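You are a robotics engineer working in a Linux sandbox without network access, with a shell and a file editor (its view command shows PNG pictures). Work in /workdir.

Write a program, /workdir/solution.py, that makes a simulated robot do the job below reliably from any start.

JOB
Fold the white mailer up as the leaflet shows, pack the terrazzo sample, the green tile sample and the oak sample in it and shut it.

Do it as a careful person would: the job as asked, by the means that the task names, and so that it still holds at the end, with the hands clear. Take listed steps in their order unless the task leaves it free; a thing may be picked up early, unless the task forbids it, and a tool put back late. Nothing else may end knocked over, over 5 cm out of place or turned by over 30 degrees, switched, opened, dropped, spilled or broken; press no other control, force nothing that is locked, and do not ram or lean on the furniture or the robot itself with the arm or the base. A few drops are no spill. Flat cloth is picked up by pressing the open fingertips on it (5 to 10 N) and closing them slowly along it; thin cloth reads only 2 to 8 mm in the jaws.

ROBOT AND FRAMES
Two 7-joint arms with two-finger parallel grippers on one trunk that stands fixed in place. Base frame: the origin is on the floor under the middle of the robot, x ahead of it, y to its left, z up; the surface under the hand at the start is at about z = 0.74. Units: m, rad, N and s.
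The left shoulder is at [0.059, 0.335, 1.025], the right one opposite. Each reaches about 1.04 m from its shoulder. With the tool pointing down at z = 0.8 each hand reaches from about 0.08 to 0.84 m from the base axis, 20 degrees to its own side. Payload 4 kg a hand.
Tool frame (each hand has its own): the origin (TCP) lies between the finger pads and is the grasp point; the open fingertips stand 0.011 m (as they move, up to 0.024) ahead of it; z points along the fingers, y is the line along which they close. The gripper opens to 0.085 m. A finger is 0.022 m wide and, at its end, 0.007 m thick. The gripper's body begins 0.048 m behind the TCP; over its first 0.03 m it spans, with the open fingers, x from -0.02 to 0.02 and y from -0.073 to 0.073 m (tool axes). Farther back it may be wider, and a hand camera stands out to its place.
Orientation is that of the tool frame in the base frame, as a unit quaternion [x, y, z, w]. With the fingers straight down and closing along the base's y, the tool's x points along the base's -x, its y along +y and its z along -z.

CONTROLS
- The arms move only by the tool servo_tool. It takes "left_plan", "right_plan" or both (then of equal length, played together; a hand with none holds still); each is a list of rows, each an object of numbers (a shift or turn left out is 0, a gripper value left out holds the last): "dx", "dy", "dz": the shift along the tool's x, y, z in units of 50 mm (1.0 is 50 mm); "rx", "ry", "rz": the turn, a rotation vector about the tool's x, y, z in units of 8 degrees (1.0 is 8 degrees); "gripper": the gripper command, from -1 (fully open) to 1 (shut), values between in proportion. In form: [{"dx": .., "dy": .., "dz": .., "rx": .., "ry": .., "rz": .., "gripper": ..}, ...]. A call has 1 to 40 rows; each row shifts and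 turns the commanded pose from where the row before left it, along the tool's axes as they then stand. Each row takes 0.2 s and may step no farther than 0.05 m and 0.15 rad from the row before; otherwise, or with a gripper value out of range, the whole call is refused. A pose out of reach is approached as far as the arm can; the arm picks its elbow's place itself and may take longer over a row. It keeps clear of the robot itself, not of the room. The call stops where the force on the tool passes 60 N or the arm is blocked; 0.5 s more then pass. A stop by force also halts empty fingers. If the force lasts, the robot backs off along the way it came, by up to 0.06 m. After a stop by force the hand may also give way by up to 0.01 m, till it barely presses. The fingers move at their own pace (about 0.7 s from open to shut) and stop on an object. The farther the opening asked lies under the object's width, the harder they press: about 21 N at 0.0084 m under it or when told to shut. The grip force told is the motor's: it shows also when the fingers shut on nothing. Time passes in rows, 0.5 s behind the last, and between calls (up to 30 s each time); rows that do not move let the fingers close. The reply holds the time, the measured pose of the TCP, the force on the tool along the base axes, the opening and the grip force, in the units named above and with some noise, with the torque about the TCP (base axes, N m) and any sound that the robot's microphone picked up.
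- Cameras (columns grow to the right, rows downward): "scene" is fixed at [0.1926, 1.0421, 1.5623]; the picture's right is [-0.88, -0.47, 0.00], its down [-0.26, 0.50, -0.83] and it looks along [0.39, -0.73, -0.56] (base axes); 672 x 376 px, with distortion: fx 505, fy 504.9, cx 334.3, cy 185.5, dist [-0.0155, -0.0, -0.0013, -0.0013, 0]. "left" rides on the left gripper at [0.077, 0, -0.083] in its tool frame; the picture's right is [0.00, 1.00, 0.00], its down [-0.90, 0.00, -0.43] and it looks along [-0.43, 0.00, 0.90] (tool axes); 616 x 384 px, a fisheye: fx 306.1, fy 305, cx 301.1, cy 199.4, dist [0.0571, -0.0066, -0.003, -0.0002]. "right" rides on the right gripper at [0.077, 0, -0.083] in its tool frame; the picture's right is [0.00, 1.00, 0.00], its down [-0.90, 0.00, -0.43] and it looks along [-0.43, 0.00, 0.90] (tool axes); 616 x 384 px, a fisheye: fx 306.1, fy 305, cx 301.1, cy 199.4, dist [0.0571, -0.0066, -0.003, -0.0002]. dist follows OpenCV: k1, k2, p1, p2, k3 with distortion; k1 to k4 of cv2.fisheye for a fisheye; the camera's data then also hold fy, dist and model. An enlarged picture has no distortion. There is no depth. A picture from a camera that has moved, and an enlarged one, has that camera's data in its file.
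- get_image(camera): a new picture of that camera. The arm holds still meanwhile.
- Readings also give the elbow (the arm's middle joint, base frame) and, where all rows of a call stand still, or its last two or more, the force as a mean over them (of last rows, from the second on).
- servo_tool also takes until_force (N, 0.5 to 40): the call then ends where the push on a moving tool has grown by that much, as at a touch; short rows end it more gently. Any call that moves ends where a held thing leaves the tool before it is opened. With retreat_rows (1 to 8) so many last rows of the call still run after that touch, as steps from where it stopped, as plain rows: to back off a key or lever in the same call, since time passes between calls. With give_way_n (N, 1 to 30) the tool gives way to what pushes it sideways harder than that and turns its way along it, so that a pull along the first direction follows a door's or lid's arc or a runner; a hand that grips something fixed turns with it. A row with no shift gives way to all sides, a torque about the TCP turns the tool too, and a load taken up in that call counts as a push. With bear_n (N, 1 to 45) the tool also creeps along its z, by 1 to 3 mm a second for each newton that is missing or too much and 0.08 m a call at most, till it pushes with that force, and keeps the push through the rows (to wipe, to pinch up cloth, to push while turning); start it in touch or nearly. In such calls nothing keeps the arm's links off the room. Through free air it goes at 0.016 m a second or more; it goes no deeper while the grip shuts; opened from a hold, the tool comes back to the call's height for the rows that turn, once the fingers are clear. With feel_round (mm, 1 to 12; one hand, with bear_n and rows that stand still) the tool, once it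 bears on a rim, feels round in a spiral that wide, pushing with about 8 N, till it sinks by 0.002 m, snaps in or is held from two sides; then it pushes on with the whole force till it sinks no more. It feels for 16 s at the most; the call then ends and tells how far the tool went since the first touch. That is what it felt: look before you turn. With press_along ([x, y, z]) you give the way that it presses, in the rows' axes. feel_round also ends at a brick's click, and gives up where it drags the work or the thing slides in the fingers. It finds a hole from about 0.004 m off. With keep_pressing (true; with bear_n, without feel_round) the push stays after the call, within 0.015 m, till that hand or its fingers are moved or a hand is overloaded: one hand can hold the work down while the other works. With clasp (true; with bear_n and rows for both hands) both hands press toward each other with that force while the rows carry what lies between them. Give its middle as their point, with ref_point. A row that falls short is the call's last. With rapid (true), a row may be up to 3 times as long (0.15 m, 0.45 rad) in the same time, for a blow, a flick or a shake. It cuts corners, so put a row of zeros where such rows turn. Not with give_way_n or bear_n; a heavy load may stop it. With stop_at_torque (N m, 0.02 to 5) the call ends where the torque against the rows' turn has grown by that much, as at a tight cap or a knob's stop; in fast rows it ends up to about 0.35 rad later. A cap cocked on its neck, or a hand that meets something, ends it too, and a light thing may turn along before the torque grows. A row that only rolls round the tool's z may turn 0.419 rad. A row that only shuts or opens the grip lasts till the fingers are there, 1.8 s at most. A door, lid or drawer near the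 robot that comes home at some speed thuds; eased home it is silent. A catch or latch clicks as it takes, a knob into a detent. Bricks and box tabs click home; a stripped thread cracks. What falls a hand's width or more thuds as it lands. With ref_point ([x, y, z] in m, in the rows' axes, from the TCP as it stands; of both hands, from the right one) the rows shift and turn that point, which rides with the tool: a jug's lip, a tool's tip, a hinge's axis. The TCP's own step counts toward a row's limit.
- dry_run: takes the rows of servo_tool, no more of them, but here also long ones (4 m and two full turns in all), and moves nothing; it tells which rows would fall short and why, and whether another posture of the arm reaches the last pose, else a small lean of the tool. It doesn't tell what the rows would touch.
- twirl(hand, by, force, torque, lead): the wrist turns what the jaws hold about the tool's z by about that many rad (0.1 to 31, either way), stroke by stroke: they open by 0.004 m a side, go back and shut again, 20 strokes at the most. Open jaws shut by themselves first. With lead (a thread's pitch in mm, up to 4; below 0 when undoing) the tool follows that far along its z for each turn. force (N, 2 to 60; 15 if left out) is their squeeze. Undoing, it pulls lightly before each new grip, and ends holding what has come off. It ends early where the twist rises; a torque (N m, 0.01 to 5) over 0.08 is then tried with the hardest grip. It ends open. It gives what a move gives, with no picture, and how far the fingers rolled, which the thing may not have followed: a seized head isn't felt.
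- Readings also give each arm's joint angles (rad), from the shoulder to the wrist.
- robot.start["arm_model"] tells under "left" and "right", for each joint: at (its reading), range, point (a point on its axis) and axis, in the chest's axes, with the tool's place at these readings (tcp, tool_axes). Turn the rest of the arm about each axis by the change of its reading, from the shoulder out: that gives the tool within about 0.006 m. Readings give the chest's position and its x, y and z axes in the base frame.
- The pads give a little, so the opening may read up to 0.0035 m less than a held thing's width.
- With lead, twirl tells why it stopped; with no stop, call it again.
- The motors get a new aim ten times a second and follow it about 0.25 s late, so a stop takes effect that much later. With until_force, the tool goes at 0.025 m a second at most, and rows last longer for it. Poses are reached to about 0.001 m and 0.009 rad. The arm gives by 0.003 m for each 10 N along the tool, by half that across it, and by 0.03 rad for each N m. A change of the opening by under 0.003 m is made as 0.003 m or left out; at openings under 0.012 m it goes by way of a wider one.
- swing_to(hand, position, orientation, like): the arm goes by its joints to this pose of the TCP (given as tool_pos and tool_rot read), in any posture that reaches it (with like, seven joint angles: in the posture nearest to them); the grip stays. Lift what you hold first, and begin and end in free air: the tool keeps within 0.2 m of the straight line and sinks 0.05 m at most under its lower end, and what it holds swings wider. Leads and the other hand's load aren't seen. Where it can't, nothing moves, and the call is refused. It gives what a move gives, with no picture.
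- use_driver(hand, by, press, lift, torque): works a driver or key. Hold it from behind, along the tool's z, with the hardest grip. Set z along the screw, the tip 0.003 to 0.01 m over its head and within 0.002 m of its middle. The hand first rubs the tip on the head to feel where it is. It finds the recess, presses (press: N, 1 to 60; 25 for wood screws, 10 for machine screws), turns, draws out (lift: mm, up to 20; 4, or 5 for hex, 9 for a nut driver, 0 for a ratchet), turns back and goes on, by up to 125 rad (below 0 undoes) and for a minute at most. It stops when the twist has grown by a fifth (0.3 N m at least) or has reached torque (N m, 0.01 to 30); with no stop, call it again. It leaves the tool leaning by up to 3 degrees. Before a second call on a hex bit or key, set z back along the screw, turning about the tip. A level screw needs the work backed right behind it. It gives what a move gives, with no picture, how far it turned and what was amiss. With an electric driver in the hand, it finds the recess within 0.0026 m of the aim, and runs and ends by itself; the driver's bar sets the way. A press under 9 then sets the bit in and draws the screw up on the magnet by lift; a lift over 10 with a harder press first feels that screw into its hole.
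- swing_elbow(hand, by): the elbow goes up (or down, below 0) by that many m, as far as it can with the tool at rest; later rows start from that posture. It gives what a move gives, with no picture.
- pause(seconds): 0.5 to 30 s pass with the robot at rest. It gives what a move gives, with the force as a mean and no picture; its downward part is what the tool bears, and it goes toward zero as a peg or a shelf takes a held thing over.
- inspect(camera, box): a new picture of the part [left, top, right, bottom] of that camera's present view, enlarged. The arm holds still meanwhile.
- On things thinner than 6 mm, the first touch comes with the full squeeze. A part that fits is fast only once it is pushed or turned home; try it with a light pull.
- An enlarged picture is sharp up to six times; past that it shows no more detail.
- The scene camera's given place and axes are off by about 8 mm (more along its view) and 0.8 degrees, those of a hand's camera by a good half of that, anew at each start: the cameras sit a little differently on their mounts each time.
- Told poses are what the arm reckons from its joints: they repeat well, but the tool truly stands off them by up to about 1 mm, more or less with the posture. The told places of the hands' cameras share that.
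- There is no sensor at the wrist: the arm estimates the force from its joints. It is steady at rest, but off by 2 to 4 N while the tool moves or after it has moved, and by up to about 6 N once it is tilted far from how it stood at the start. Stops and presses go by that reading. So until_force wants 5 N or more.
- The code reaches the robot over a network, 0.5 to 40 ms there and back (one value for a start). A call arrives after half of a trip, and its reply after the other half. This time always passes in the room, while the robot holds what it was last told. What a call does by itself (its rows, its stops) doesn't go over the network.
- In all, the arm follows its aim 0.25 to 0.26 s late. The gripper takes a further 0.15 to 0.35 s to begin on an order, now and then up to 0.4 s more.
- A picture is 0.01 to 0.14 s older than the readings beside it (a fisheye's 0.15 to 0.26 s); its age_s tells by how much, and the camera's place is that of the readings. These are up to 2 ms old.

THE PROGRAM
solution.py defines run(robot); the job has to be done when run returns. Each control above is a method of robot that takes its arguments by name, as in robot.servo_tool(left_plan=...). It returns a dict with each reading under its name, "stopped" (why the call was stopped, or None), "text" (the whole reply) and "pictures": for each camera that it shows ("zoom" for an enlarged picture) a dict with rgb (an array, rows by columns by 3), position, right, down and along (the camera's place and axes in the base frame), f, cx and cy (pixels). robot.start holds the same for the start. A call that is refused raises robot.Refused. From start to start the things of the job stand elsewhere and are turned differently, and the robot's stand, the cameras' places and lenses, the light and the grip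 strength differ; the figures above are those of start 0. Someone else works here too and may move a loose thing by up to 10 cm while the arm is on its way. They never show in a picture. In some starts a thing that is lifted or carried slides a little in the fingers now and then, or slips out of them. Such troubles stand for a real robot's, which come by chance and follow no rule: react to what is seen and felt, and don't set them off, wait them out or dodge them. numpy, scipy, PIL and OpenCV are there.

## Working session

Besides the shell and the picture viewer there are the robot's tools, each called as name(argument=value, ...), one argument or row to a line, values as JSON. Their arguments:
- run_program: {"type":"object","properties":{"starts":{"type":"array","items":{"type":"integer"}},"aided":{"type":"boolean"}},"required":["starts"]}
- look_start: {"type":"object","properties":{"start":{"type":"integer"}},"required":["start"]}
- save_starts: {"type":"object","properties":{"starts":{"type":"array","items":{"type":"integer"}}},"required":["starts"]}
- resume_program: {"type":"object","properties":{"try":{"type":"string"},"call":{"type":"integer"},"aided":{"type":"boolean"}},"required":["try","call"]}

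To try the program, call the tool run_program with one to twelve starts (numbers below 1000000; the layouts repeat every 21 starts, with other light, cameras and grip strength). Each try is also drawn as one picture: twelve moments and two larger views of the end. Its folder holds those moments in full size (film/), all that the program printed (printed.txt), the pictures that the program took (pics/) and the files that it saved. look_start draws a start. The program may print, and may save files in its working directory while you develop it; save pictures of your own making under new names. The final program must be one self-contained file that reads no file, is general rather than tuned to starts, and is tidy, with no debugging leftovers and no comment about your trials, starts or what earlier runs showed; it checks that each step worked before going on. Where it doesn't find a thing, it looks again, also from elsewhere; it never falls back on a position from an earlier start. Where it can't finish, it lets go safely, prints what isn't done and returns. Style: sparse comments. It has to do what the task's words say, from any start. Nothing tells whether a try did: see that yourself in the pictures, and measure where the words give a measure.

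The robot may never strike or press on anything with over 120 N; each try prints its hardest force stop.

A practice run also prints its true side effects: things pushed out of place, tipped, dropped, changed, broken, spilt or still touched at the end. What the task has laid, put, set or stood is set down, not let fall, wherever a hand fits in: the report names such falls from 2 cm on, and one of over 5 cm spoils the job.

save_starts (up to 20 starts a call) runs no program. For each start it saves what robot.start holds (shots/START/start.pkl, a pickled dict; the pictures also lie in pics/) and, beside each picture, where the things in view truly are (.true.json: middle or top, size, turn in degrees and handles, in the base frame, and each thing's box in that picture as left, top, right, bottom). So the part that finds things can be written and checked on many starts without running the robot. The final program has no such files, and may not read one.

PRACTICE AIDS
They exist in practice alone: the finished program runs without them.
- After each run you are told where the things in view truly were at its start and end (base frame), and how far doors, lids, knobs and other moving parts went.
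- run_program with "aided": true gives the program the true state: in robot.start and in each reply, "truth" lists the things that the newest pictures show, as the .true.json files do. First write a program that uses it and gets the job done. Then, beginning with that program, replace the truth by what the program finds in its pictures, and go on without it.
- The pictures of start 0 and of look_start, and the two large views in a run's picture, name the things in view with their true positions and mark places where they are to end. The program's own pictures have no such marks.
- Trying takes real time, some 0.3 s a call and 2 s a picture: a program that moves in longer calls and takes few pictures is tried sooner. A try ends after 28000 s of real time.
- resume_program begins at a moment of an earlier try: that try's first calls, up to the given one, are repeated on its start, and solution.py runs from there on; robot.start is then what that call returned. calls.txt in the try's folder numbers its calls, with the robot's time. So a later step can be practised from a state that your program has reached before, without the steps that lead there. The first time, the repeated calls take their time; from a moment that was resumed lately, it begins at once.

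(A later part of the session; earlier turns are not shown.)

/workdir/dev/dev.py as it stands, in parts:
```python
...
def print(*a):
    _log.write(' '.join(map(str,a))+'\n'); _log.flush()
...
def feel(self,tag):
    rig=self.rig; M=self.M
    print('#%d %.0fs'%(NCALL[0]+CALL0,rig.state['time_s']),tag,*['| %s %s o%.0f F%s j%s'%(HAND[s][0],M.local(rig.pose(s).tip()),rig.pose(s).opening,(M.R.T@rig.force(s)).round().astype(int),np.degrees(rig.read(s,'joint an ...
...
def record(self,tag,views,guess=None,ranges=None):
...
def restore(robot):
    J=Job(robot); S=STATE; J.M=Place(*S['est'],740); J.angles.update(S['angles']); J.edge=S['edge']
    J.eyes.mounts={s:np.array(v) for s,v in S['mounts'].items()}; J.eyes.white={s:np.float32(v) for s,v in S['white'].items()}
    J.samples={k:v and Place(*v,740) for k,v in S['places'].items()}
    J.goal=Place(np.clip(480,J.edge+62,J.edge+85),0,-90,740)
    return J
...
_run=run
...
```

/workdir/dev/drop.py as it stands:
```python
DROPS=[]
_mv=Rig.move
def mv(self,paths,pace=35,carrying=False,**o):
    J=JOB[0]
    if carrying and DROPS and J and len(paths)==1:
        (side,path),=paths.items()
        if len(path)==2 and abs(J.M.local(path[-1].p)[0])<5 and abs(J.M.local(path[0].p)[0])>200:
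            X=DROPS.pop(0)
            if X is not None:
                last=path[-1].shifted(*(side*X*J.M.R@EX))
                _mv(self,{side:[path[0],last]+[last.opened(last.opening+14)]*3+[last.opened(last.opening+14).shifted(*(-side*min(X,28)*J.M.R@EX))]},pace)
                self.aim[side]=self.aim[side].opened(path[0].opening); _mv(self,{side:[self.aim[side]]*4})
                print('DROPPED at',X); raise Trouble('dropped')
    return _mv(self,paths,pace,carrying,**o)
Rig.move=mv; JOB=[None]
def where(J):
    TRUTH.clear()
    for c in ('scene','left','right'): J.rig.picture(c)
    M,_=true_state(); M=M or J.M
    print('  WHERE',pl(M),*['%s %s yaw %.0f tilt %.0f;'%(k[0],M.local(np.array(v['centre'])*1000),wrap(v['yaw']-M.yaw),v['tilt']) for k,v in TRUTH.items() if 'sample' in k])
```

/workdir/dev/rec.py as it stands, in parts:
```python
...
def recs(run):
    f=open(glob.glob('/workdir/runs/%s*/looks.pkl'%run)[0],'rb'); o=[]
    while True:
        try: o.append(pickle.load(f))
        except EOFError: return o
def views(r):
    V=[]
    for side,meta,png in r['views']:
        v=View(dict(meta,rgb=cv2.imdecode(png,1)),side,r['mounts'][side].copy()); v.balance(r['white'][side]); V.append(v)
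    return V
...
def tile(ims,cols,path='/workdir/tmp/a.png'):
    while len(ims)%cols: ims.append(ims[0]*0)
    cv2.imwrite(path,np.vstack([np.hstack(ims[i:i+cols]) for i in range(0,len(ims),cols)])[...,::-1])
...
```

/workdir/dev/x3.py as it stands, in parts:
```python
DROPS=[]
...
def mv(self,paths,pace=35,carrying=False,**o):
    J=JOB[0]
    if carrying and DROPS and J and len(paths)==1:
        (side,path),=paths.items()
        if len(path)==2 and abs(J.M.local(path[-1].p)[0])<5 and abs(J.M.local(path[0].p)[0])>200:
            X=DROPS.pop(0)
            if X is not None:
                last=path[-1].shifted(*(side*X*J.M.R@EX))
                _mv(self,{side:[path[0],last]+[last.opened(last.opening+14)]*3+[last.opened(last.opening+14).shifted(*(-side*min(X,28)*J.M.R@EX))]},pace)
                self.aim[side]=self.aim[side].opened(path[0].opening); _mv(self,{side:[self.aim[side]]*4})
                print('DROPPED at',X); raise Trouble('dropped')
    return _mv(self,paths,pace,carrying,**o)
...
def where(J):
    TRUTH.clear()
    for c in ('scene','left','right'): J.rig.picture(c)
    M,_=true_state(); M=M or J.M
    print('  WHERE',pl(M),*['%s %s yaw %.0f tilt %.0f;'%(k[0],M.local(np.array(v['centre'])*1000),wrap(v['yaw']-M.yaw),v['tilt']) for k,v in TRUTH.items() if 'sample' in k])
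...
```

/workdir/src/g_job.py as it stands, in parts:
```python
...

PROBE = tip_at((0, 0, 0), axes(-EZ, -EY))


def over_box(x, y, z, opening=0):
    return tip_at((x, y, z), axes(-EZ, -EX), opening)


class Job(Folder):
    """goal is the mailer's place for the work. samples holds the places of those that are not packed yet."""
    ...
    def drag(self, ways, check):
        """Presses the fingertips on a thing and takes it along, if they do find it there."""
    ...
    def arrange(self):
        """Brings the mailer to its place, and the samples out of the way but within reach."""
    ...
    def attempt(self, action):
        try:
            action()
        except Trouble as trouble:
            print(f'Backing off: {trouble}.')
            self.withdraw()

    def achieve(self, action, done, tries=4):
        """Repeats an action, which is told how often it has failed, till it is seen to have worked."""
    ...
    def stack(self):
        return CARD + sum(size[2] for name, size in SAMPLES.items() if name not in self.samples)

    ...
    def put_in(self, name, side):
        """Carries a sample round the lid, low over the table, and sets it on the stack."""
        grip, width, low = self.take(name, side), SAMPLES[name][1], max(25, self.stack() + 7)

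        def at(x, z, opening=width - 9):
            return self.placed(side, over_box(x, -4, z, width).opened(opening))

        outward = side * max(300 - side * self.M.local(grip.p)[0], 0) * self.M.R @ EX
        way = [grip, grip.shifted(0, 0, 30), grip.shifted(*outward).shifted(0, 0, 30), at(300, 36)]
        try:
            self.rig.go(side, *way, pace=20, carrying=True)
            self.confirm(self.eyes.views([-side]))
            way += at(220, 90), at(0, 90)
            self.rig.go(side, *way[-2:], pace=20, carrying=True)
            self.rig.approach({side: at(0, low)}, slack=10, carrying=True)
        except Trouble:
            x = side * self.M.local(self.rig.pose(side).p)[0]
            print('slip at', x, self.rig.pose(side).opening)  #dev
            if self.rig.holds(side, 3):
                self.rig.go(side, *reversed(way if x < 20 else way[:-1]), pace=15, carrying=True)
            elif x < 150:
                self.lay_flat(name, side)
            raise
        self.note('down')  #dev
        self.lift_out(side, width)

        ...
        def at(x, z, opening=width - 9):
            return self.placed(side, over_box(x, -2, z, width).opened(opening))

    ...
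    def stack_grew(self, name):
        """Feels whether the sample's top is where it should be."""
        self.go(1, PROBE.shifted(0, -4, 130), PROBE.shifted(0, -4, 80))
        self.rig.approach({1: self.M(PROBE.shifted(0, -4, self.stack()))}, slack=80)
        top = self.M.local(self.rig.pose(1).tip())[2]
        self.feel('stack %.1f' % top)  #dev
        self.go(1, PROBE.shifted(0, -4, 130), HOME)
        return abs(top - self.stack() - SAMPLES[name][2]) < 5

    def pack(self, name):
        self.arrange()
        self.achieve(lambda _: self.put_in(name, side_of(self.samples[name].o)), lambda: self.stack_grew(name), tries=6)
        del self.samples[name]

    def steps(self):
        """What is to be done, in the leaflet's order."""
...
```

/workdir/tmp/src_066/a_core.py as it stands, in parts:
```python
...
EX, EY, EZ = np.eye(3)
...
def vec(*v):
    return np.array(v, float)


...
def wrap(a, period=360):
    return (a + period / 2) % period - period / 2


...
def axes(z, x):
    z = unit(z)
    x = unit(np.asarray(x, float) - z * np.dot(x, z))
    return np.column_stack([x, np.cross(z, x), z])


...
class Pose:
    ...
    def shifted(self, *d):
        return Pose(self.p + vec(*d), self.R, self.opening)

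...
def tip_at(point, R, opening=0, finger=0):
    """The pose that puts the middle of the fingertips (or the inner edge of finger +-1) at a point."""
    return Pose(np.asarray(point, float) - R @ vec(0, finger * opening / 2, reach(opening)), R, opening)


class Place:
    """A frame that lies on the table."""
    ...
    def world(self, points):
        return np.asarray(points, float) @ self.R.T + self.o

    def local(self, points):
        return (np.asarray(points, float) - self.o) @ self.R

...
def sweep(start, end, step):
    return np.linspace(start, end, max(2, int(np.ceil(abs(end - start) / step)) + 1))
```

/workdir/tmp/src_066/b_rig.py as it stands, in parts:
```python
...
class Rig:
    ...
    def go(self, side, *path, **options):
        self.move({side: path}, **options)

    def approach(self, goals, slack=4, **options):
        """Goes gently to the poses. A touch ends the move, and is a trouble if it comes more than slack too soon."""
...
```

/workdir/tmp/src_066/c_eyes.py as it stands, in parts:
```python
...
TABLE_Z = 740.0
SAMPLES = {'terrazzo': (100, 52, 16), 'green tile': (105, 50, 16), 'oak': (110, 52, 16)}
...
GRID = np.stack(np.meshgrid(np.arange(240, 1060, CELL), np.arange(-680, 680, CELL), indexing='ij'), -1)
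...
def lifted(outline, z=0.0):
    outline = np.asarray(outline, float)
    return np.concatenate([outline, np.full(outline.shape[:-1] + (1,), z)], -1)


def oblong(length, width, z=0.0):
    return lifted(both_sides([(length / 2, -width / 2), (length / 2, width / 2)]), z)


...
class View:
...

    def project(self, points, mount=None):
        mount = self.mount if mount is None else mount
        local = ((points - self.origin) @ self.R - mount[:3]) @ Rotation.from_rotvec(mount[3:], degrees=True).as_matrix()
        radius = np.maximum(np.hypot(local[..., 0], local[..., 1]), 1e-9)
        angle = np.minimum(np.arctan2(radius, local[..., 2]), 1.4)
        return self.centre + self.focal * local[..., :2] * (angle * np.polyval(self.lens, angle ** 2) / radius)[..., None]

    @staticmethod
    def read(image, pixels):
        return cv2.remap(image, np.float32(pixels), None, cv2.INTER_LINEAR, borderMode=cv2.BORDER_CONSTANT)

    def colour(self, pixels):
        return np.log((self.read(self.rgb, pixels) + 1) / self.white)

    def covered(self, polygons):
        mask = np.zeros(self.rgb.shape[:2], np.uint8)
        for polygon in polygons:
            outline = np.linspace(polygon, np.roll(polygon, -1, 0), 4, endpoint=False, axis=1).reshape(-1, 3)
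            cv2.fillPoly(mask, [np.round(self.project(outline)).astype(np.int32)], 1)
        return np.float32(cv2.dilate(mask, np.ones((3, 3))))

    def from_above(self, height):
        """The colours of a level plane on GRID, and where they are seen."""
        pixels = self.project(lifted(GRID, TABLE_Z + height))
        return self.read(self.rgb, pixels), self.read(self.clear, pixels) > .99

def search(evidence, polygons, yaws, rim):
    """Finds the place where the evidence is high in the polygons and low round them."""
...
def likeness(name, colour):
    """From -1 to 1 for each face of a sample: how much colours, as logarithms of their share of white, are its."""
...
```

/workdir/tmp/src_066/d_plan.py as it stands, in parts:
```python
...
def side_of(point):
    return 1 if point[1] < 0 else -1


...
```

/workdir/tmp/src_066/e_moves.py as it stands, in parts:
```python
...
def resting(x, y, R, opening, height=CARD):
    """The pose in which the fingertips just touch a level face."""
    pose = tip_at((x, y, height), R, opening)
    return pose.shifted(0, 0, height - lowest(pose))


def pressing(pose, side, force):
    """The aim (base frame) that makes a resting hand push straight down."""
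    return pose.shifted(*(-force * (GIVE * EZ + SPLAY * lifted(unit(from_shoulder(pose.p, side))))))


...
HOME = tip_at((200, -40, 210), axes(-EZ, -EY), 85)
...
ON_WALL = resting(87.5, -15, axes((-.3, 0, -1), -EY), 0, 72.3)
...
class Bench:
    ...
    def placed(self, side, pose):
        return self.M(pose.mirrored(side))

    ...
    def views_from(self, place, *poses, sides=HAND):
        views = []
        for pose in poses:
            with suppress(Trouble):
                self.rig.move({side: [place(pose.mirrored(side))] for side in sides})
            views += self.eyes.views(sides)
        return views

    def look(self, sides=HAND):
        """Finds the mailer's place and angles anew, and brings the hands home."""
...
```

resume_program(
  try="067_start55",
  call=360,
  aided=true,
)

```text
start 55: the program ran to its end; ended at 1475 s after 301 calls; force stops 0; side effects: green tile sample was let fall 4 cm into its place; picture: runs/069_start55/film.png
truly, at the start (base frame, m): white mailer middle [0.574, -0.021, 0.741], turned -77.0 degrees; terrazzo sample middle [0.774, -0.183, 0.748], turned 19.0 degrees; white mailer inside top [0.577, -0.02, 0.743], turned -77.0 degrees; green tile sample middle [0.598, -0.324, 0.748], turned -81.0 degrees; oak sample middle [0.712, 0.258, 0.748], turned 155.0 degrees; white mailer right front ear middle [0.516, -0.149, 0.741], turned to -0.0 degrees (shut 90.0, open 0.0); white mailer right inner wall middle [0.618, -0.219, 0.741], turned to -0.0 degrees (shut 90.0, open 0.0); white mailer right wall top middle [0.61, -0.183, 0.741], turned to -0.0 degrees (shut 90.0, open 0.0); white mailer right outer wall middle [0.602, -0.146, 0.741], turned to -0.0 degrees (shut 90.0, open 0.0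); white mailer left wall top middle [0.537, 0.141, 0.741], turned to -0.0 degrees (shut 90.0, open 0.0); white mailer left outer wall middle [0.546, 0.104, 0.741], turned to -0.0 degrees (shut 90.0, open 0.0); white mailer left inner wall middle [0.529, 0.177, 0.741], turned to -0.0 degrees (shut 90.0, open 0.0); white mailer left front ear middle [0.466, 0.071, 0.741], turned to -0.0 degrees (shut 90.0, open 0.0); white mailer left back ear middle [0.631, 0.108, 0.741], turned to 0.0 degrees (shut 90.0, open 0.0); white mailer front wall middle [0.49, -0.04, 0.741], turned to 0.0 degrees (shut 90.0, open 0.0); white mailer right back ear middle [0.681, -0.112, 0.741], turned to 0.0 degrees (shut 90.0, open 0.0)
truly, at the end (base frame, m): white mailer middle [0.452, 0.067, 0.741], turned -92.0 degrees; green tile sample middle [0.43, 0.044, 0.767], turned -94.0 degrees; white mailer left wall top middle [0.455, 0.157, 0.81], turned to 93.4 degrees (shut 90.0, open 0.0); white mailer lid middle [0.454, 0.066, 0.824], turned to 72.7 degrees (shut 90.0, open 0.0); white mailer left lid wing middle [0.45, 0.149, 0.8], turned to 88.8 degrees (shut 90.0, open 0.0); white mailer tuck flap middle [0.405, 0.068, 0.807], turned to 103.3 degrees (shut 90.0, open 0.0); white mailer left outer wall middle [0.455, 0.16, 0.776], turned to 89.6 degrees (shut 90.0, open 0.0); white mailer right wall top middle [0.449, -0.024, 0.81], turned to 93.1 degrees (shut 90.0, open 0.0); white mailer right lid wing middle [0.445, -0.016, 0.8], turned to 88.8 degrees (shut 90.0, open 0.0); white mailer back wall middle [0.503, 0.065, 0.776], turned to 91.0 degrees (shut 90.0, open 0.0); white mailer front wall middle [0.4, 0.068, 0.776], turned to 90.0 degrees (shut 90.0, open 0.0)
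truly, parts that move: white mailer right front ear turns from 90 (shut) to 0 (open) degrees: -0 at the start, -41.4 to 143.7 on the way, 89.5 at the end; white mailer right inner wall turns from 90 (shut) to 0 (open) degrees: -0 at the start, -0 to 124.3 on the way, 85.9 at the end; white mailer right wall top turns from 90 (shut) to 0 (open) degrees: -0 at the start, -0.3 to 93.5 on the way, 93.1 at the end; white mailer right outer wall turns from 90 (shut) to 0 (open) degrees: -0 at the start, -0 to 90.4 on the way, 89.6 at the end; white mailer left wall top turns from 90 (shut) to 0 (open) degrees: -0 at the start, -0.6 to 93.4 on the way, 93.4 at the end; white mailer left outer wall turns from 90 (shut) to 0 (open) degrees: -0 at the start, -1 to 90.5 on the way, 89.6 at the end; white mailer left inner wall turns from 90 (shut) to 0 (open) degrees: -0 at the start, -0 to 126.4 on the way, 86 at the end; white mailer left front ear turns from 90 (shut) to 0 (open) degrees: -0 at the start, -41.4 to 145.6 on the way, 89.4 at the end
```

```bash
cd /workdir; d=$(ls -d runs/* | tail -1); grep -E "^==|WHERE|DROP|stack|regrip|laid|NOT|Stopp|Back|The mail|Trace" $d/log.txt | sed -E 's/\| [rl] \[.*//' | cut -c1-220; grep LOOK $d/log.txt | tail -4 | cut -c1-250
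```

```text
== pack the green tile sample
DROPPED at 24
#401 851s regrip 
#407 864s stack 34.8 
  WHERE (480.1 -0.9 -86.3) t [ 1.6 -7.2 11. ] yaw 178 tilt 0; g [ 22.8 -20.6  27. ] yaw -4 tilt 0; o [-243.6  247.9    8. ] yaw -119 tilt 0;
Backing off: dropped.
#434 897s stack 34.9 
  WHERE (480.1 -0.9 -86.3) t [ 1.6 -7.2 11. ] yaw 178 tilt 0; g [ 22.8 -20.6  27. ] yaw -4 tilt 0; o [-243.6  247.9    8. ] yaw -119 tilt 0;
== pack the oak sample
DROPPED at 33
#474 962s regrip 
#476 968s laid 
#482 980s stack 50.9 
  WHERE (481.1 -0.6 -87.0) t [ 1.1 -7.2 11. ] yaw 179 tilt 0; g [ 22.4 -20.3  27. ] yaw -4 tilt 0; o [ 6.4 -0.5 43. ] yaw 180 tilt 0;
Backing off: dropped.
#509 1014s stack 51.0 
  WHERE (481.1 -0.6 -87.0) t [ 1.1 -7.2 11. ] yaw 179 tilt 0; g [ 22.4 -20.3  27. ] yaw -4 tilt 0; o [ 6.4 -0.5 43. ] yaw 180 tilt 0;
== fold the wings in
== shut the lid
NOT DONE 0
Backing off: the fingers missed the card.
NOT DONE 1
NOT DONE 2
Backing off: the fingers missed the card.
NOT DONE 3
Stopped: 4 tries did not work. Not done: shut the lid
#589 1245s LOOK 0.52 (469.7 -5.7 -86.6) err [1.1 0.3 0. ] f=90 b=92 lid=72 tuck=97 fe=90/90 be=90/90 o=90/90 t=92/92 i=88/88 w=74/74 | true: wL=89 wR=89 tuck=103
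#611 1316s LOOK 0.55 (468.9 29.4 -89.6) err [ 1.3 -0.2  0. ] f=89 b=92 lid=71 tuck=95 fe=90/90 be=90/90 o=90/90 t=92/92 i=88/88 w=85/78 | true: wL=89 tuck=103
#630 1384s LOOK 0.57 (452.2 30.7 -89.2) err [ 1.6 -0.3 -0.1] f=90 b=92 lid=71 tuck=104 fe=90/90 be=90/90 o=90/90 t=92/92 i=88/88 w=74/74 | true: wL=89 wR=89
#652 1441s LOOK 0.46 (453.1 66.5 -91.5) err [ 1.3 -0.1  0.3] f=90 b=92 lid=71 tuck=87 fe=90/90 be=90/90 o=90/90 t=92/92 i=88/88 w=85/78 | true: wL=89 tuck=103
```

```bash
cd /workdir
(cat dev/drop.py; cat <<'P'
TOP=tip_at((60,-10,230),axes((-.1,.1,-1),-EY),85)
def main(robot):
    J=restore(robot); J.samples.pop('terrazzo',None); J.look()
    def see():
        J.record('top',J.views_from(J.M,TOP,sides=[1])); where(J)
    see()
    for (a,b,F) in (((20,-12),(20,3),8),((20,0),(0,0),14)):
        J.go(1,PROBE.shifted(*a,130),PROBE.shifted(*a,60))
        J.rig.approach({1:J.M(PROBE.shifted(*a,38))},slack=80)
        J.rig.go(1,pressing(J.M(PROBE.shifted(*a,35)),1,F),pace=4); J.feel('pressed')
        J.rig.go(1,pressing(J.M(PROBE.shifted(*b,35)),1,F),pace=4); J.feel('dragged')
        J.go(1,PROBE.shifted(*b,130)); see()
P
) > dev/x3.py; dev/b x3.py 434 069_start55
```

```text
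(no output)
```

resume_program(
  try="069_start55",
  call=434,
  aided=true,
)

```text
start 55: the program ran to its end; ended at 927 s after 37 calls; force stops 0; side effects: green tile sample was let fall 4 cm into its place; picture: runs/070_start55/film.png
truly, at the start (base frame, m): white mailer middle [0.574, -0.021, 0.741], turned -77.0 degrees; terrazzo sample middle [0.774, -0.183, 0.748], turned 19.0 degrees; white mailer inside top [0.577, -0.02, 0.743], turned -77.0 degrees; green tile sample middle [0.598, -0.324, 0.748], turned -81.0 degrees; oak sample middle [0.712, 0.258, 0.748], turned 155.0 degrees; white mailer right front ear middle [0.516, -0.149, 0.741], turned to -0.0 degrees (shut 90.0, open 0.0); white mailer right inner wall middle [0.618, -0.219, 0.741], turned to -0.0 degrees (shut 90.0, open 0.0); white mailer right wall top middle [0.61, -0.183, 0.741], turned to -0.0 degrees (shut 90.0, open 0.0); white mailer right outer wall middle [0.602, -0.146, 0.741], turned to -0.0 degrees (shut 90.0, open 0.0); white mailer left wall top middle [0.537, 0.141, 0.741], turned to -0.0 degrees (shut 90.0, open 0.0); white mailer left outer wall middle [0.546, 0.104, 0.741], turned to -0.0 degrees (shut 90.0, open 0.0); white mailer left inner wall middle [0.529, 0.177, 0.741], turned to -0.0 degrees (shut 90.0, open 0.0); white mailer left front ear middle [0.466, 0.071, 0.741], turned to -0.0 degrees (shut 90.0, open 0.0); white mailer left back ear middle [0.631, 0.108, 0.741], turned to 0.0 degrees (shut 90.0, open 0.0); white mailer front wall middle [0.49, -0.04, 0.741], turned to 0.0 degrees (shut 90.0, open 0.0); white mailer right back ear middle [0.681, -0.112, 0.741], turned to 0.0 degrees (shut 90.0, open 0.0)
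truly, at the end (base frame, m): white mailer middle [0.48, -0.001, 0.741], turned -86.0 degrees; terrazzo sample middle [0.473, -0.003, 0.751], turned 93.0 degrees; white mailer inside top [0.484, -0.001, 0.743], turned -86.0 degrees; green tile sample middle [0.472, -0.005, 0.767], turned -92.0 degrees; oak sample middle [0.712, 0.258, 0.748], turned 155.0 degrees; white mailer tuck flap middle [0.577, 0.005, 0.933], turned to -0.6 degrees (shut 90.0, open 0.0); white mailer right lid wing middle [0.555, -0.104, 0.857], turned to 1.3 degrees (shut 90.0, open 0.0); white mailer lid middle [0.55, 0.003, 0.857], turned to -19.2 degrees (shut 90.0, open 0.0); white mailer right wall top middle [0.485, -0.091, 0.811], turned to 88.9 degrees (shut 90.0, open 0.0); white mailer left lid wing middle [0.543, 0.111, 0.857], turned to 0.0 degrees (shut 90.0, open 0.0); white mailer left wall top middle [0.474, 0.089, 0.811], turned to 89.7 degrees (shut 90.0, open 0.0); white mailer right inner wall middle [0.485, -0.087, 0.777], turned to 90.5 degrees (shut 90.0, open 0.0); white mailer right outer wall middle [0.486, -0.094, 0.776], turned to 89.6 degrees (shut 90.0, open 0.0); white mailer right back ear middle [0.515, -0.089, 0.775], turned to 89.4 degrees (shut 90.0, open 0.0); white mailer left outer wall middle [0.474, 0.093, 0.776], turned to 89.6 degrees (shut 90.0, open 0.0); white mailer front wall middle [0.428, -0.004, 0.776], turned to 89.3 degrees (shut 90.0, open 0.0)
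truly, parts that move: white mailer right front ear turns from 90 (shut) to 0 (open) degrees: -0 at the start, -0 to 89.4 on the way, 89.4 at the end; white mailer right inner wall turns from 90 (shut) to 0 (open) degrees: -0 at the start, -0 to 90.5 on the way, 90.5 at the end; white mailer right wall top turns from 90 (shut) to 0 (open) degrees: -0 at the start, -0 to 88.9 on the way, 88.9 at the end; white mailer right outer wall turns from 90 (shut) to 0 (open) degrees: -0 at the start, -0 to 89.6 on the way, 89.6 at the end; white mailer left wall top turns from 90 (shut) to 0 (open) degrees: -0 at the start, -0 to 89.8 on the way, 89.7 at the end; white mailer left outer wall turns from 90 (shut) to 0 (open) degrees: -0 at the start, -0 to 89.6 on the way, 89.6 at the end; white mailer left inner wall turns from 90 (shut) to 0 (open) degrees: -0 at the start, -0 to 89.7 on the way, 89.7 at the end; white mailer left front ear turns from 90 (shut) to 0 (open) degrees: -0 at the start, -0 to 89.4 on the way, 89.4 at the end
```

```bash
cd /workdir; d=$(ls -d runs/* | tail -1); grep -E "WHERE|pressed|dragged|Trace|Error|!!" $d/log.txt | sed -E 's/\| l \[.*//' | cut -c1-220; cd dev; python3 - <<'P'
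from rec import *
ims=[]
for run in ('067_start55','067_start50','066_start42'):
    R=recs(run); r=[r for r in R if r['tag'].startswith('look') and len(r['places'])==3][-1]
    for v in views(r):
        c=v.project(Place(*r['est'],740).world(vec(0,0,20))).astype(int); im=np.pad(np.uint8(v.rgb),((100,100),(120,120),(0,0)))
        ims.append(cv2.resize(im[c[1]:c[1]+200,c[0]:c[0]+240],None,fx=1.3,fy=1.3))
tile(ims,4)
P
```

```text
  WHERE (480.1 -0.9 -86.3) t [ 1.6 -7.2 11. ] yaw 178 tilt 0; g [ 22.8 -20.6  27. ] yaw -4 tilt 0; o [-243.6  247.9    8. ] yaw -119 tilt 0;
#452 912s pressed | r [ 20.7 -12.1  34.9] o0 F[0 0 8] j[ 47  57 110] 
#453 914s dragged | r [19.8  0.8 34.8] o0 F[-1 -2  9] j[ 47  59 112] 
  WHERE (480.1 -0.9 -86.3) t [ 1.6 -7.2 11. ] yaw 179 tilt 0; g [21.6 -8.5 27. ] yaw -6 tilt 0; o [-243.6  247.9    8. ] yaw -119 tilt 0;
#463 922s pressed | r [20.9  0.5 34.7] o0 F[ 2 -1 15] j[ 47  58 112] 
#464 923s dragged | r [ 2.3  0.5 34.8] o0 F[ 4 -1 16] j[ 47  59 111] 
  WHERE (480.1 -0.9 -86.3) t [ 1.6 -7.2 11. ] yaw 179 tilt 0; g [ 3.5 -8.4 27. ] yaw -6 tilt 0; o [-243.6  247.9    8. ] yaw -119 tilt 0;
```

View /workdir/tmp/a.png

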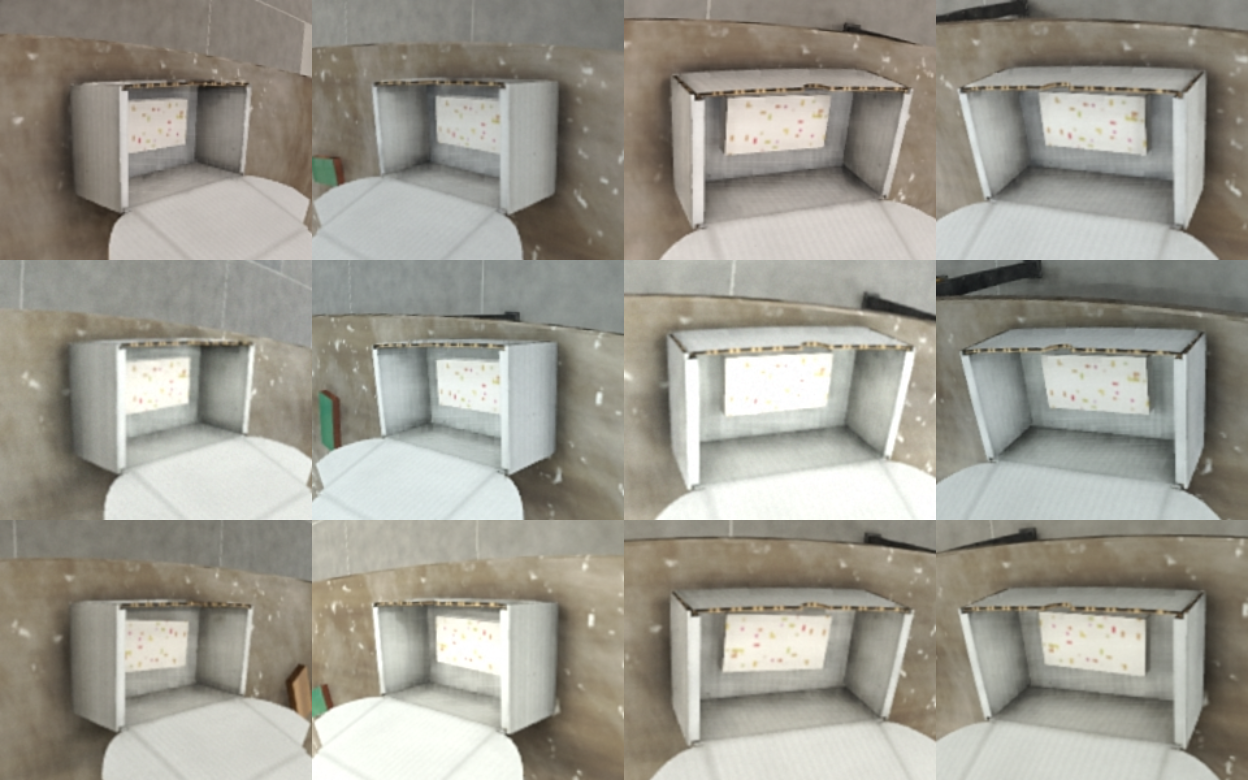

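```bash
cd /workdir; python3 - <<'P'
p='src/c_eyes.py'; s=open(p).read()
s+='''
    @staticmethod
    def packed(name, view, box, top):
        """The middle of the topmost sample in the box, in the box's frame, or None."""
        points = lifted(GRID, TABLE_Z + top)
        inside = (abs(box.local(points)[..., :2]) < (84, 50)).all(-1)
        evidence = np.where(inside, likeness(name, view.colour(view.project(points))).max(0), -1)
        score, place = search(evidence, [oblong(*SAMPLES[name][:2])], box.yaw + sweep(-28, 28, 4), 3)
        print('   packed', name, round(float(score), 2), box.local(place.o), round(wrap(place.yaw - box.yaw)))  #dev
        return box.local(place.o) if score > .5 else None
'''
open(p,'w').write(s)
p='src/g_job.py'; s=open(p).read()
s=s.replace("""            way += at(220, 90), at(0, 90)
            self.rig.go(side, *way[-2:], pace=20, carrying=True)
""","""            way += at(220, 90), at(0, 90)
            self.rig.go(side, *way[-2:], at(0, 88), at(0, low + 30), pace=20, carrying=True)
""")
s=s.replace("""    def pack(self, name):
        self.arrange()
        self.achieve(lambda _: self.put_in(name, side_of(self.samples[name].o)), lambda: self.stack_grew(name), tries=6)
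""","""    def centre(self, name):
        \"\"\"A sample that lies against a wall would be in the way of the lid's flaps.\"\"\"
        top = self.stack() + SAMPLES[name][2]
        for _ in range(3):
            view, = self.views_from(self.M, over_box(45, 0, 200), sides=[1])
            middle = self.eyes.packed(name, view, self.M, top)
            self.record('top', [view])  #dev
            if middle is None or (abs(middle - (0, -4, 0)) < (15, 11, 1)).all():
                break
            way = [PROBE.shifted(*share * (middle - (0, -4, 0))).shifted(0, -4, top) for share in (.5, -.5)]
            self.drag({1: list(map(self.M, way))}, lambda: None)
        self.go(1, HOME)

    def pack(self, name):
        self.arrange()
        self.achieve(lambda _: self.put_in(name, side_of(self.samples[name].o)), lambda: self.stack_grew(name), tries=6)
        self.attempt(lambda: self.centre(name))
""")
open(p,'w').write(s)
P
(cat dev/drop.py; cat <<'P'
def main(robot):
    J=restore(robot); J.samples.pop('terrazzo',None); J.look(); JOB[0]=J; DROPS[:]=[24,8]
    _c=Job.centre
    def c(self,name):
        where(J); _c(self,name); where(J)
    Job.centre=c
    S=list(J.steps()); Job.steps=lambda s:S[[n for n,_ in S].index('pack the green tile sample'):]
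    globals()['Job']=lambda r:J; _run(robot)
P
) > dev/x3.py; dev/b x3.py 360 067_start55
```

```text
(no output)
```

```bash
cd /workdir; sed -i 's/\*way\[-2:\], at(0, 88), at(0, low + 30)/*way[-2:], way[-1], at(0, low + 30)/' src/g_job.py; dev/b x3.py 360 067_start55
```

```text
(no output)
```

resume_program(
  try="067_start55",
  call=360,
  aided=true,
)

```text
start 55: the program ran to its end; ended at 1199 s after 197 calls; force stops 0; side effects: none; picture: runs/071_start55/film.png
truly, at the start (base frame, m): white mailer middle [0.574, -0.021, 0.741], turned -77.0 degrees; terrazzo sample middle [0.774, -0.183, 0.748], turned 19.0 degrees; white mailer inside top [0.577, -0.02, 0.743], turned -77.0 degrees; green tile sample middle [0.598, -0.324, 0.748], turned -81.0 degrees; oak sample middle [0.712, 0.258, 0.748], turned 155.0 degrees; white mailer right front ear middle [0.516, -0.149, 0.741], turned to -0.0 degrees (shut 90.0, open 0.0); white mailer right inner wall middle [0.618, -0.219, 0.741], turned to -0.0 degrees (shut 90.0, open 0.0); white mailer right wall top middle [0.61, -0.183, 0.741], turned to -0.0 degrees (shut 90.0, open 0.0); white mailer right outer wall middle [0.602, -0.146, 0.741], turned to -0.0 degrees (shut 90.0, open 0.0); white mailer left wall top middle [0.537, 0.141, 0.741], turned to -0.0 degrees (shut 90.0, open 0.0); white mailer left outer wall middle [0.546, 0.104, 0.741], turned to -0.0 degrees (shut 90.0, open 0.0); white mailer left inner wall middle [0.529, 0.177, 0.741], turned to -0.0 degrees (shut 90.0, open 0.0); white mailer left front ear middle [0.466, 0.071, 0.741], turned to -0.0 degrees (shut 90.0, open 0.0); white mailer left back ear middle [0.631, 0.108, 0.741], turned to 0.0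 degrees (shut 90.0, open 0.0); white mailer front wall middle [0.49, -0.04, 0.741], turned to 0.0 degrees (shut 90.0, open 0.0); white mailer right back ear middle [0.681, -0.112, 0.741], turned to 0.0 degrees (shut 90.0, open 0.0)
truly, at the end (base frame, m): white mailer left wall top middle [0.481, 0.083, 0.811], turned to 89.4 degrees (shut 90.0, open 0.0); white mailer right wall top middle [0.493, -0.097, 0.811], turned to 88.7 degrees (shut 90.0, open 0.0); white mailer left outer wall middle [0.48, 0.087, 0.776], turned to 89.6 degrees (shut 90.0, open 0.0); white mailer left lid wing middle [0.483, 0.076, 0.783], turned to 88.1 degrees (shut 90.0, open 0.0); white mailer right outer wall middle [0.493, -0.1, 0.776], turned to 89.6 degrees (shut 90.0, open 0.0); white mailer right lid wing middle [0.494, -0.089, 0.783], turned to 88.2 degrees (shut 90.0, open 0.0); white mailer left inner wall middle [0.481, 0.08, 0.777], turned to 91.0 degrees (shut 90.0, open 0.0); white mailer right inner wall middle [0.492, -0.093, 0.777], turned to 91.7 degrees (shut 90.0, open 0.0); white mailer lid middle [0.487, -0.007, 0.808], turned to 91.5 degrees (shut 90.0, open 0.0); white mailer front wall middle [0.435, -0.01, 0.776], turned to 89.3 degrees (shut 90.0, open 0.0); white mailer tuck flap middle [0.438, -0.01, 0.775], turned to 88.1 degrees (shut 90.0, open 0.0); white mailer back wall middle [0.537, -0.003, 0.776], turned to 91.1 degrees (shut 90.0, open 0.0)
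truly, parts that move: white mailer right front ear turns from 90 (shut) to 0 (open) degrees: -0 at the start, -0 to 89.5 on the way, 89.5 at the end; white mailer right inner wall turns from 90 (shut) to 0 (open) degrees: -0 at the start, -0 to 91.7 on the way, 91.7 at the end; white mailer right wall top turns from 90 (shut) to 0 (open) degrees: -0 at the start, -0 to 88.9 on the way, 88.7 at the end; white mailer right outer wall turns from 90 (shut) to 0 (open) degrees: -0 at the start, -0 to 89.6 on the way, 89.6 at the end; white mailer left wall top turns from 90 (shut) to 0 (open) degrees: -0 at the start, -0 to 89.8 on the way, 89.4 at the end; white mailer left outer wall turns from 90 (shut) to 0 (open) degrees: -0 at the start, -0 to 89.6 on the way, 89.6 at the end; white mailer left inner wall turns from 90 (shut) to 0 (open) degrees: -0 at the start, -0 to 91 on the way, 91 at the end; white mailer left front ear turns from 90 (shut) to 0 (open) degrees: -0 at the start, -0 to 89.4 on the way, 89.4 at the end
```

```bash
cd /workdir; d=$(ls -d runs/* | tail -1); grep -E "^==|WHERE|DROP|stack|regrip|laid|NOT|Stopp|Back|The mail|Trace|packed|dragged|Error" $d/log.txt | sed -E 's/\| [rl] \[.*//' | cut -c1-220; grep LOOK $d/log.txt | tail -1 | cut -c1-250
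```

```text
== pack the green tile sample
Backing off: a move was cut short (stopped in row 6 (right hand): the held thing left the tool; the commanded pose is now the measured one).
#400 844s stack 19.7 
NOT DONE 0
#432 895s stack 35.0 
  WHERE (482.0 -1.0 -86.3) t [ 1.5 -7.1 11. ] yaw 179 tilt 0; g [-0.3 -4.  27. ] yaw 1 tilt 0; o [-243.7  246.2    8. ] yaw -119 tilt 0;
   packed green tile 0.84 [ 3.  -3.1  0. ] 0
  WHERE (482.0 -1.0 -86.3) t [ 1.5 -7.1 11. ] yaw 179 tilt 0; g [-0.3 -4.  27. ] yaw 1 tilt 0; o [-243.7  246.2    8. ] yaw -119 tilt 0;
== pack the oak sample
#474 956s stack 50.7 
  WHERE (482.1 -0.9 -86.3) t [ 1.6 -7.2 11. ] yaw 179 tilt 0; g [-0.2 -4.1 27. ] yaw 1 tilt 0; o [-2.1 -3.  43. ] yaw -180 tilt 0;
   packed oak 0.86 [-1.  -2.8  0. ] 0
  WHERE (482.0 -1.0 -86.3) t [ 1.5 -7.1 11. ] yaw 179 tilt 0; g [-0.3 -4.  27. ] yaw 1 tilt 0; o [-2.2 -2.9 43. ] yaw -180 tilt 0;
== fold the wings in
== shut the lid
The mailer is folded, packed and shut.
#556 1190s LOOK 0.65 (487.8 -6.6 -86.1) err [ 1.2 -0.  -0.1] f=89 b=91 lid=90 tuck=69 fe=90/90 be=90/90 o=90/90 t=92/92 i=88/88 w=85/85 | true: tuck=88
```

```bash
cd /workdir; grep -n "way\[-1\], at\|def centre\|def packed" src/*.py; python3 - <<'P'
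p='dev/drop.py'; s=open(p).read()
s=s.replace("if len(path)==2 and","if len(path)==4 and").replace("last=path[-1].shifted","last=path[1].shifted")
open(p,'w').write(s)
P
(cat dev/drop.py; cat <<'P'
def main(robot):
    J=restore(robot); J.look(); JOB[0]=J; DROPS[:]=[22,24,8]
    _c=Job.centre
    def c(self,name):
        where(J); _c(self,name); where(J)
    Job.centre=c
    S=list(J.steps()); Job.steps=lambda s:S[[n for n,_ in S].index('pack the terrazzo sample'):]
    globals()['Job']=lambda r:J; _run(robot)
P
) > dev/x3.py; dev/b x3.py 333 067_start55; sed -n '330,335p' runs/067_start55/calls.txt
```

```text
src/c_eyes.py:361:    def packed(name, view, box, top):
src/g_job.py:188:            self.rig.go(side, *way[-2:], way[-1], at(0, low + 30), pace=20, carrying=True)
src/g_job.py:238:    def centre(self, name):
330 743.7 s pause
331 743.7 s get_image
332 743.7 s get_image
333 745.7 s servo_tool
334 747.6 s servo_tool
335 748.6 s pause
```

resume_program(
  try="067_start55",
  call=333,
  aided=true,
)

```text
start 55: the program ran to its end; ended at 1435 s after 347 calls; force stops 0; side effects: sm brick was dropped, not set down; green tile sample was let fall 6 cm into its place; oak sample was let fall 5 cm into its place; picture: runs/072_start55/film.png
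truly, at the start (base frame, m): white mailer middle [0.574, -0.021, 0.741], turned -77.0 degrees; terrazzo sample middle [0.774, -0.183, 0.748], turned 19.0 degrees; white mailer inside top [0.577, -0.02, 0.743], turned -77.0 degrees; green tile sample middle [0.598, -0.324, 0.748], turned -81.0 degrees; oak sample middle [0.712, 0.258, 0.748], turned 155.0 degrees; white mailer right front ear middle [0.516, -0.149, 0.741], turned to -0.0 degrees (shut 90.0, open 0.0); white mailer right inner wall middle [0.618, -0.219, 0.741], turned to -0.0 degrees (shut 90.0, open 0.0); white mailer right wall top middle [0.61, -0.183, 0.741], turned to -0.0 degrees (shut 90.0, open 0.0); white mailer right outer wall middle [0.602, -0.146, 0.741], turned to -0.0 degrees (shut 90.0, open 0.0); white mailer left wall top middle [0.537, 0.141, 0.741], turned to -0.0 degrees (shut 90.0, open 0.0); white mailer left outer wall middle [0.546, 0.104, 0.741], turned to -0.0 degrees (shut 90.0, open 0.0); white mailer left inner wall middle [0.529, 0.177, 0.741], turned to -0.0 degrees (shut 90.0, open 0.0); white mailer left front ear middle [0.466, 0.071, 0.741], turned to -0.0 degrees (shut 90.0, open 0.0); white mailer left back ear middle [0.631, 0.108, 0.741], turned to 0.0 degrees (shut 90.0, open 0.0); white mailer front wall middle [0.49, -0.04, 0.741], turned to 0.0 degrees (shut 90.0, open 0.0); white mailer right back ear middle [0.681, -0.112, 0.741], turned to 0.0 degrees (shut 90.0, open 0.0)
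truly, at the end (base frame, m): white mailer right wall top middle [0.49, -0.078, 0.81], turned to 93.2 degrees (shut 90.0, open 0.0); white mailer left wall top middle [0.477, 0.102, 0.81], turned to 93.1 degrees (shut 90.0, open 0.0); white mailer right outer wall middle [0.49, -0.081, 0.776], turned to 89.6 degrees (shut 90.0, open 0.0); white mailer right lid wing middle [0.491, -0.07, 0.783], turned to 88.1 degrees (shut 90.0, open 0.0); white mailer left outer wall middle [0.477, 0.106, 0.776], turned to 89.6 degrees (shut 90.0, open 0.0); white mailer left lid wing middle [0.48, 0.095, 0.783], turned to 88.1 degrees (shut 90.0, open 0.0); white mailer right inner wall middle [0.489, -0.074, 0.776], turned to 87.1 degrees (shut 90.0, open 0.0); white mailer left inner wall middle [0.477, 0.099, 0.777], turned to 87.3 degrees (shut 90.0, open 0.0); white mailer lid middle [0.484, 0.012, 0.808], turned to 91.5 degrees (shut 90.0, open 0.0); white mailer front wall middle [0.432, 0.009, 0.776], turned to 89.3 degrees (shut 90.0, open 0.0); white mailer tuck flap middle [0.435, 0.009, 0.775], turned to 88.1 degrees (shut 90.0, open 0.0); white mailer back wall middle [0.534, 0.016, 0.776], turned to 91.1 degrees (shut 90.0, open 0.0)
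truly, parts that move: white mailer right front ear turns from 90 (shut) to 0 (open) degrees: -0 at the start, -41.4 to 143.7 on the way, 89.5 at the end; white mailer right inner wall turns from 90 (shut) to 0 (open) degrees: -0 at the start, -0 to 124.3 on the way, 87.1 at the end; white mailer right wall top turns from 90 (shut) to 0 (open) degrees: -0 at the start, -0.3 to 93.5 on the way, 93.2 at the end; white mailer right outer wall turns from 90 (shut) to 0 (open) degrees: -0 at the start, -0 to 90.4 on the way, 89.6 at the end; white mailer left wall top turns from 90 (shut) to 0 (open) degrees: -0 at the start, -0.6 to 93.4 on the way, 93.1 at the end; white mailer left outer wall turns from 90 (shut) to 0 (open) degrees: -0 at the start, -1 to 90.5 on the way, 89.6 at the end; white mailer left inner wall turns from 90 (shut) to 0 (open) degrees: -0 at the start, -0 to 126.4 on the way, 87.3 at the end; white mailer left front ear turns from 90 (shut) to 0 (open) degrees: -0 at the start, -41.4 to 145.6 on the way, 89.4 at the end
```

```bash
cd /workdir; d=$(ls -d runs/* | tail -1); grep -E "^==|WHERE|DROP|stack|regrip|laid|NOT|Stopp|Back|The mail|Trace|packed|dragged|Error" $d/log.txt | sed -E 's/\| [rl] \[.*//' | cut -c1-220; grep LOOK $d/log.txt | tail -1 | cut -c1-250
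```

```text
== pack the terrazzo sample
DROPPED at 22
#374 812s regrip 
#380 826s stack 18.9 
Backing off: dropped.
#400 858s stack 18.8 
  WHERE (477.3 -1.0 -86.6) t [21.8 -3.6 11. ] yaw 177 tilt 0; g [386.1 109.1   8. ] yaw 5 tilt 0; o [-244.7  249.5    8. ] yaw -118 tilt 0;
   packed terrazzo 0.77 [22.6 -3.3  0. ] 0
#411 875s dragged 
   packed terrazzo 0.77 [ 6.4 -6.3  0. ] -8
  WHERE (476.0 18.0 -86.5) t [20.8 -3.3 11. ] yaw 177 tilt 0; g [405.3 108.8   8. ] yaw 5 tilt 0; o [-225.4  250.     8. ] yaw -118 tilt 0;
== pack the green tile sample
Backing off: the mailer has moved.
#453 942s stack 19.1 
NOT DONE 0
DROPPED at 24
#486 1001s regrip 
#492 1014s stack 34.9 
Backing off: dropped.
#512 1042s stack 35.0 
  WHERE (475.7 18.0 -86.6) t [20.9 -2.9 11. ] yaw 176 tilt 0; g [23.5 -9.1 27. ] yaw 5 tilt 0; o [-225.6  250.1    8. ] yaw -118 tilt 0;
   packed green tile 0.88 [ 25.2 -10.2   0. ] 0
#523 1060s dragged 
   packed green tile 0.85 [ 1.5 -4.8  0. ] 4
  WHERE (475.7 18.0 -86.6) t [20.9 -2.9 11. ] yaw 176 tilt 0; g [ 0.8 -2.7 27. ] yaw 5 tilt 0; o [-225.6  250.1    8. ] yaw -118 tilt 0;
== pack the oak sample
DROPPED at 8
#563 1130s regrip 
#569 1142s stack 50.7 
Backing off: dropped.
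#589 1170s stack 50.8 
  WHERE (475.6 18.0 -86.6) t [20.9 -2.9 11. ] yaw 176 tilt 0; g [ 0.9 -2.7 27. ] yaw 4 tilt 0; o [-9.3 11.9 43. ] yaw 180 tilt 0;
   packed oak 0.87 [-9.2 12.1  0. ] 0
#600 1187s dragged 
   packed oak 0.84 [ 1.8 -4.6  0. ] 0
  WHERE (475.7 18.0 -86.6) t [20.9 -2.9 11. ] yaw 176 tilt 0; g [ 0.8 -2.7 27. ] yaw 4 tilt 0; o [ 0.8 -3.7 43. ] yaw 179 tilt 0;
== fold the wings in
== shut the lid
The mailer is folded, packed and shut.
#679 1426s LOOK 0.67 (484.6 12.3 -86.0) err [1.2 0.1 0.1] f=89 b=91 lid=90 tuck=69 fe=90/90 be=90/90 o=90/90 t=92/92 i=88/88 w=85/85 | true: tuck=88
```

```bash
cd /workdir; python3 - <<'P'
p='src/g_job.py'; s=open(p).read()
a=s.index("    def centre(self, name):"); b=s.index("    def pack(self, name):")
s=s[:a]+'''    def centre(self, name):
        """A sample that lies against a wall would be in the way of the lid's flaps."""
        top = self.stack() + SAMPLES[name][2]
        for _ in range(3):
            view, = self.views_from(self.M, over_box(45, 0, 200), sides=[1])
            self.go(1, HOME)
            middle = self.eyes.packed(name, view, self.M, top)
            self.record('top', [view])  #dev
            if middle is None or (abs(middle - STACK) < (15, 11)).all():
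                return
            way = [self.M(resting(*STACK + share * (middle - STACK), ON_WALL.R, 0, top)) for share in (.5, -.5)]
            self.drag({1: way, -1: [self.placed(-1, ON_WALL)] * 2}, lambda: None)
            self.look()

'''+s[b:]
s=s.replace("PROBE = tip_at((0, 0, 0), axes(-EZ, -EY))\n","STACK = vec(0, -4)\nPROBE = tip_at((*STACK, 0), axes(-EZ, -EY))\n")
s=s.replace("PROBE.shifted(0, -4, ","PROBE.shifted(0, 0, ").replace("over_box(x, -4, z, width)","over_box(x, STACK[1], z, width)")
open(p,'w').write(s)
p='src/c_eyes.py'; s=open(p).read()
s=s.replace("return box.local(place.o) if score > .5","return box.local(place.o)[:2] if score > .5")
open(p,'w').write(s)
P
grep -n "PROBE\|STACK" src/g_job.py | cut -c1-150
(cat dev/drop.py; cat <<'P'
def main(robot):
    global STACK
    J=restore(robot); J.look(); where(J)
    for goal in (0,-4),(-20,-20),(0,-4),(0,14),(0,-4):
        STACK=vec(*goal); print('== goal',goal); J.centre('terrazzo'); where(J)
P
) > dev/x3.py; dev/b x3.py 401 072_start55
```

```text
5:STACK = vec(0, -4)
6:PROBE = tip_at((*STACK, 0), axes(-EZ, -EY))
181:            return self.placed(side, over_box(x, STACK[1], z, width).opened(opening))
232:        self.go(1, PROBE.shifted(0, 0, 130), PROBE.shifted(0, 0, 80))
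233:        self.rig.approach({1: self.M(PROBE.shifted(0, 0, self.stack()))}, slack=80)
236:        self.go(1, PROBE.shifted(0, 0, 130), HOME)
247:            if middle is None or (abs(middle - STACK) < (15, 11)).all():
249:            way = [self.M(resting(*STACK + share * (middle - STACK), ON_WALL.R, 0, top)) for share in (.5, -.5)]
```

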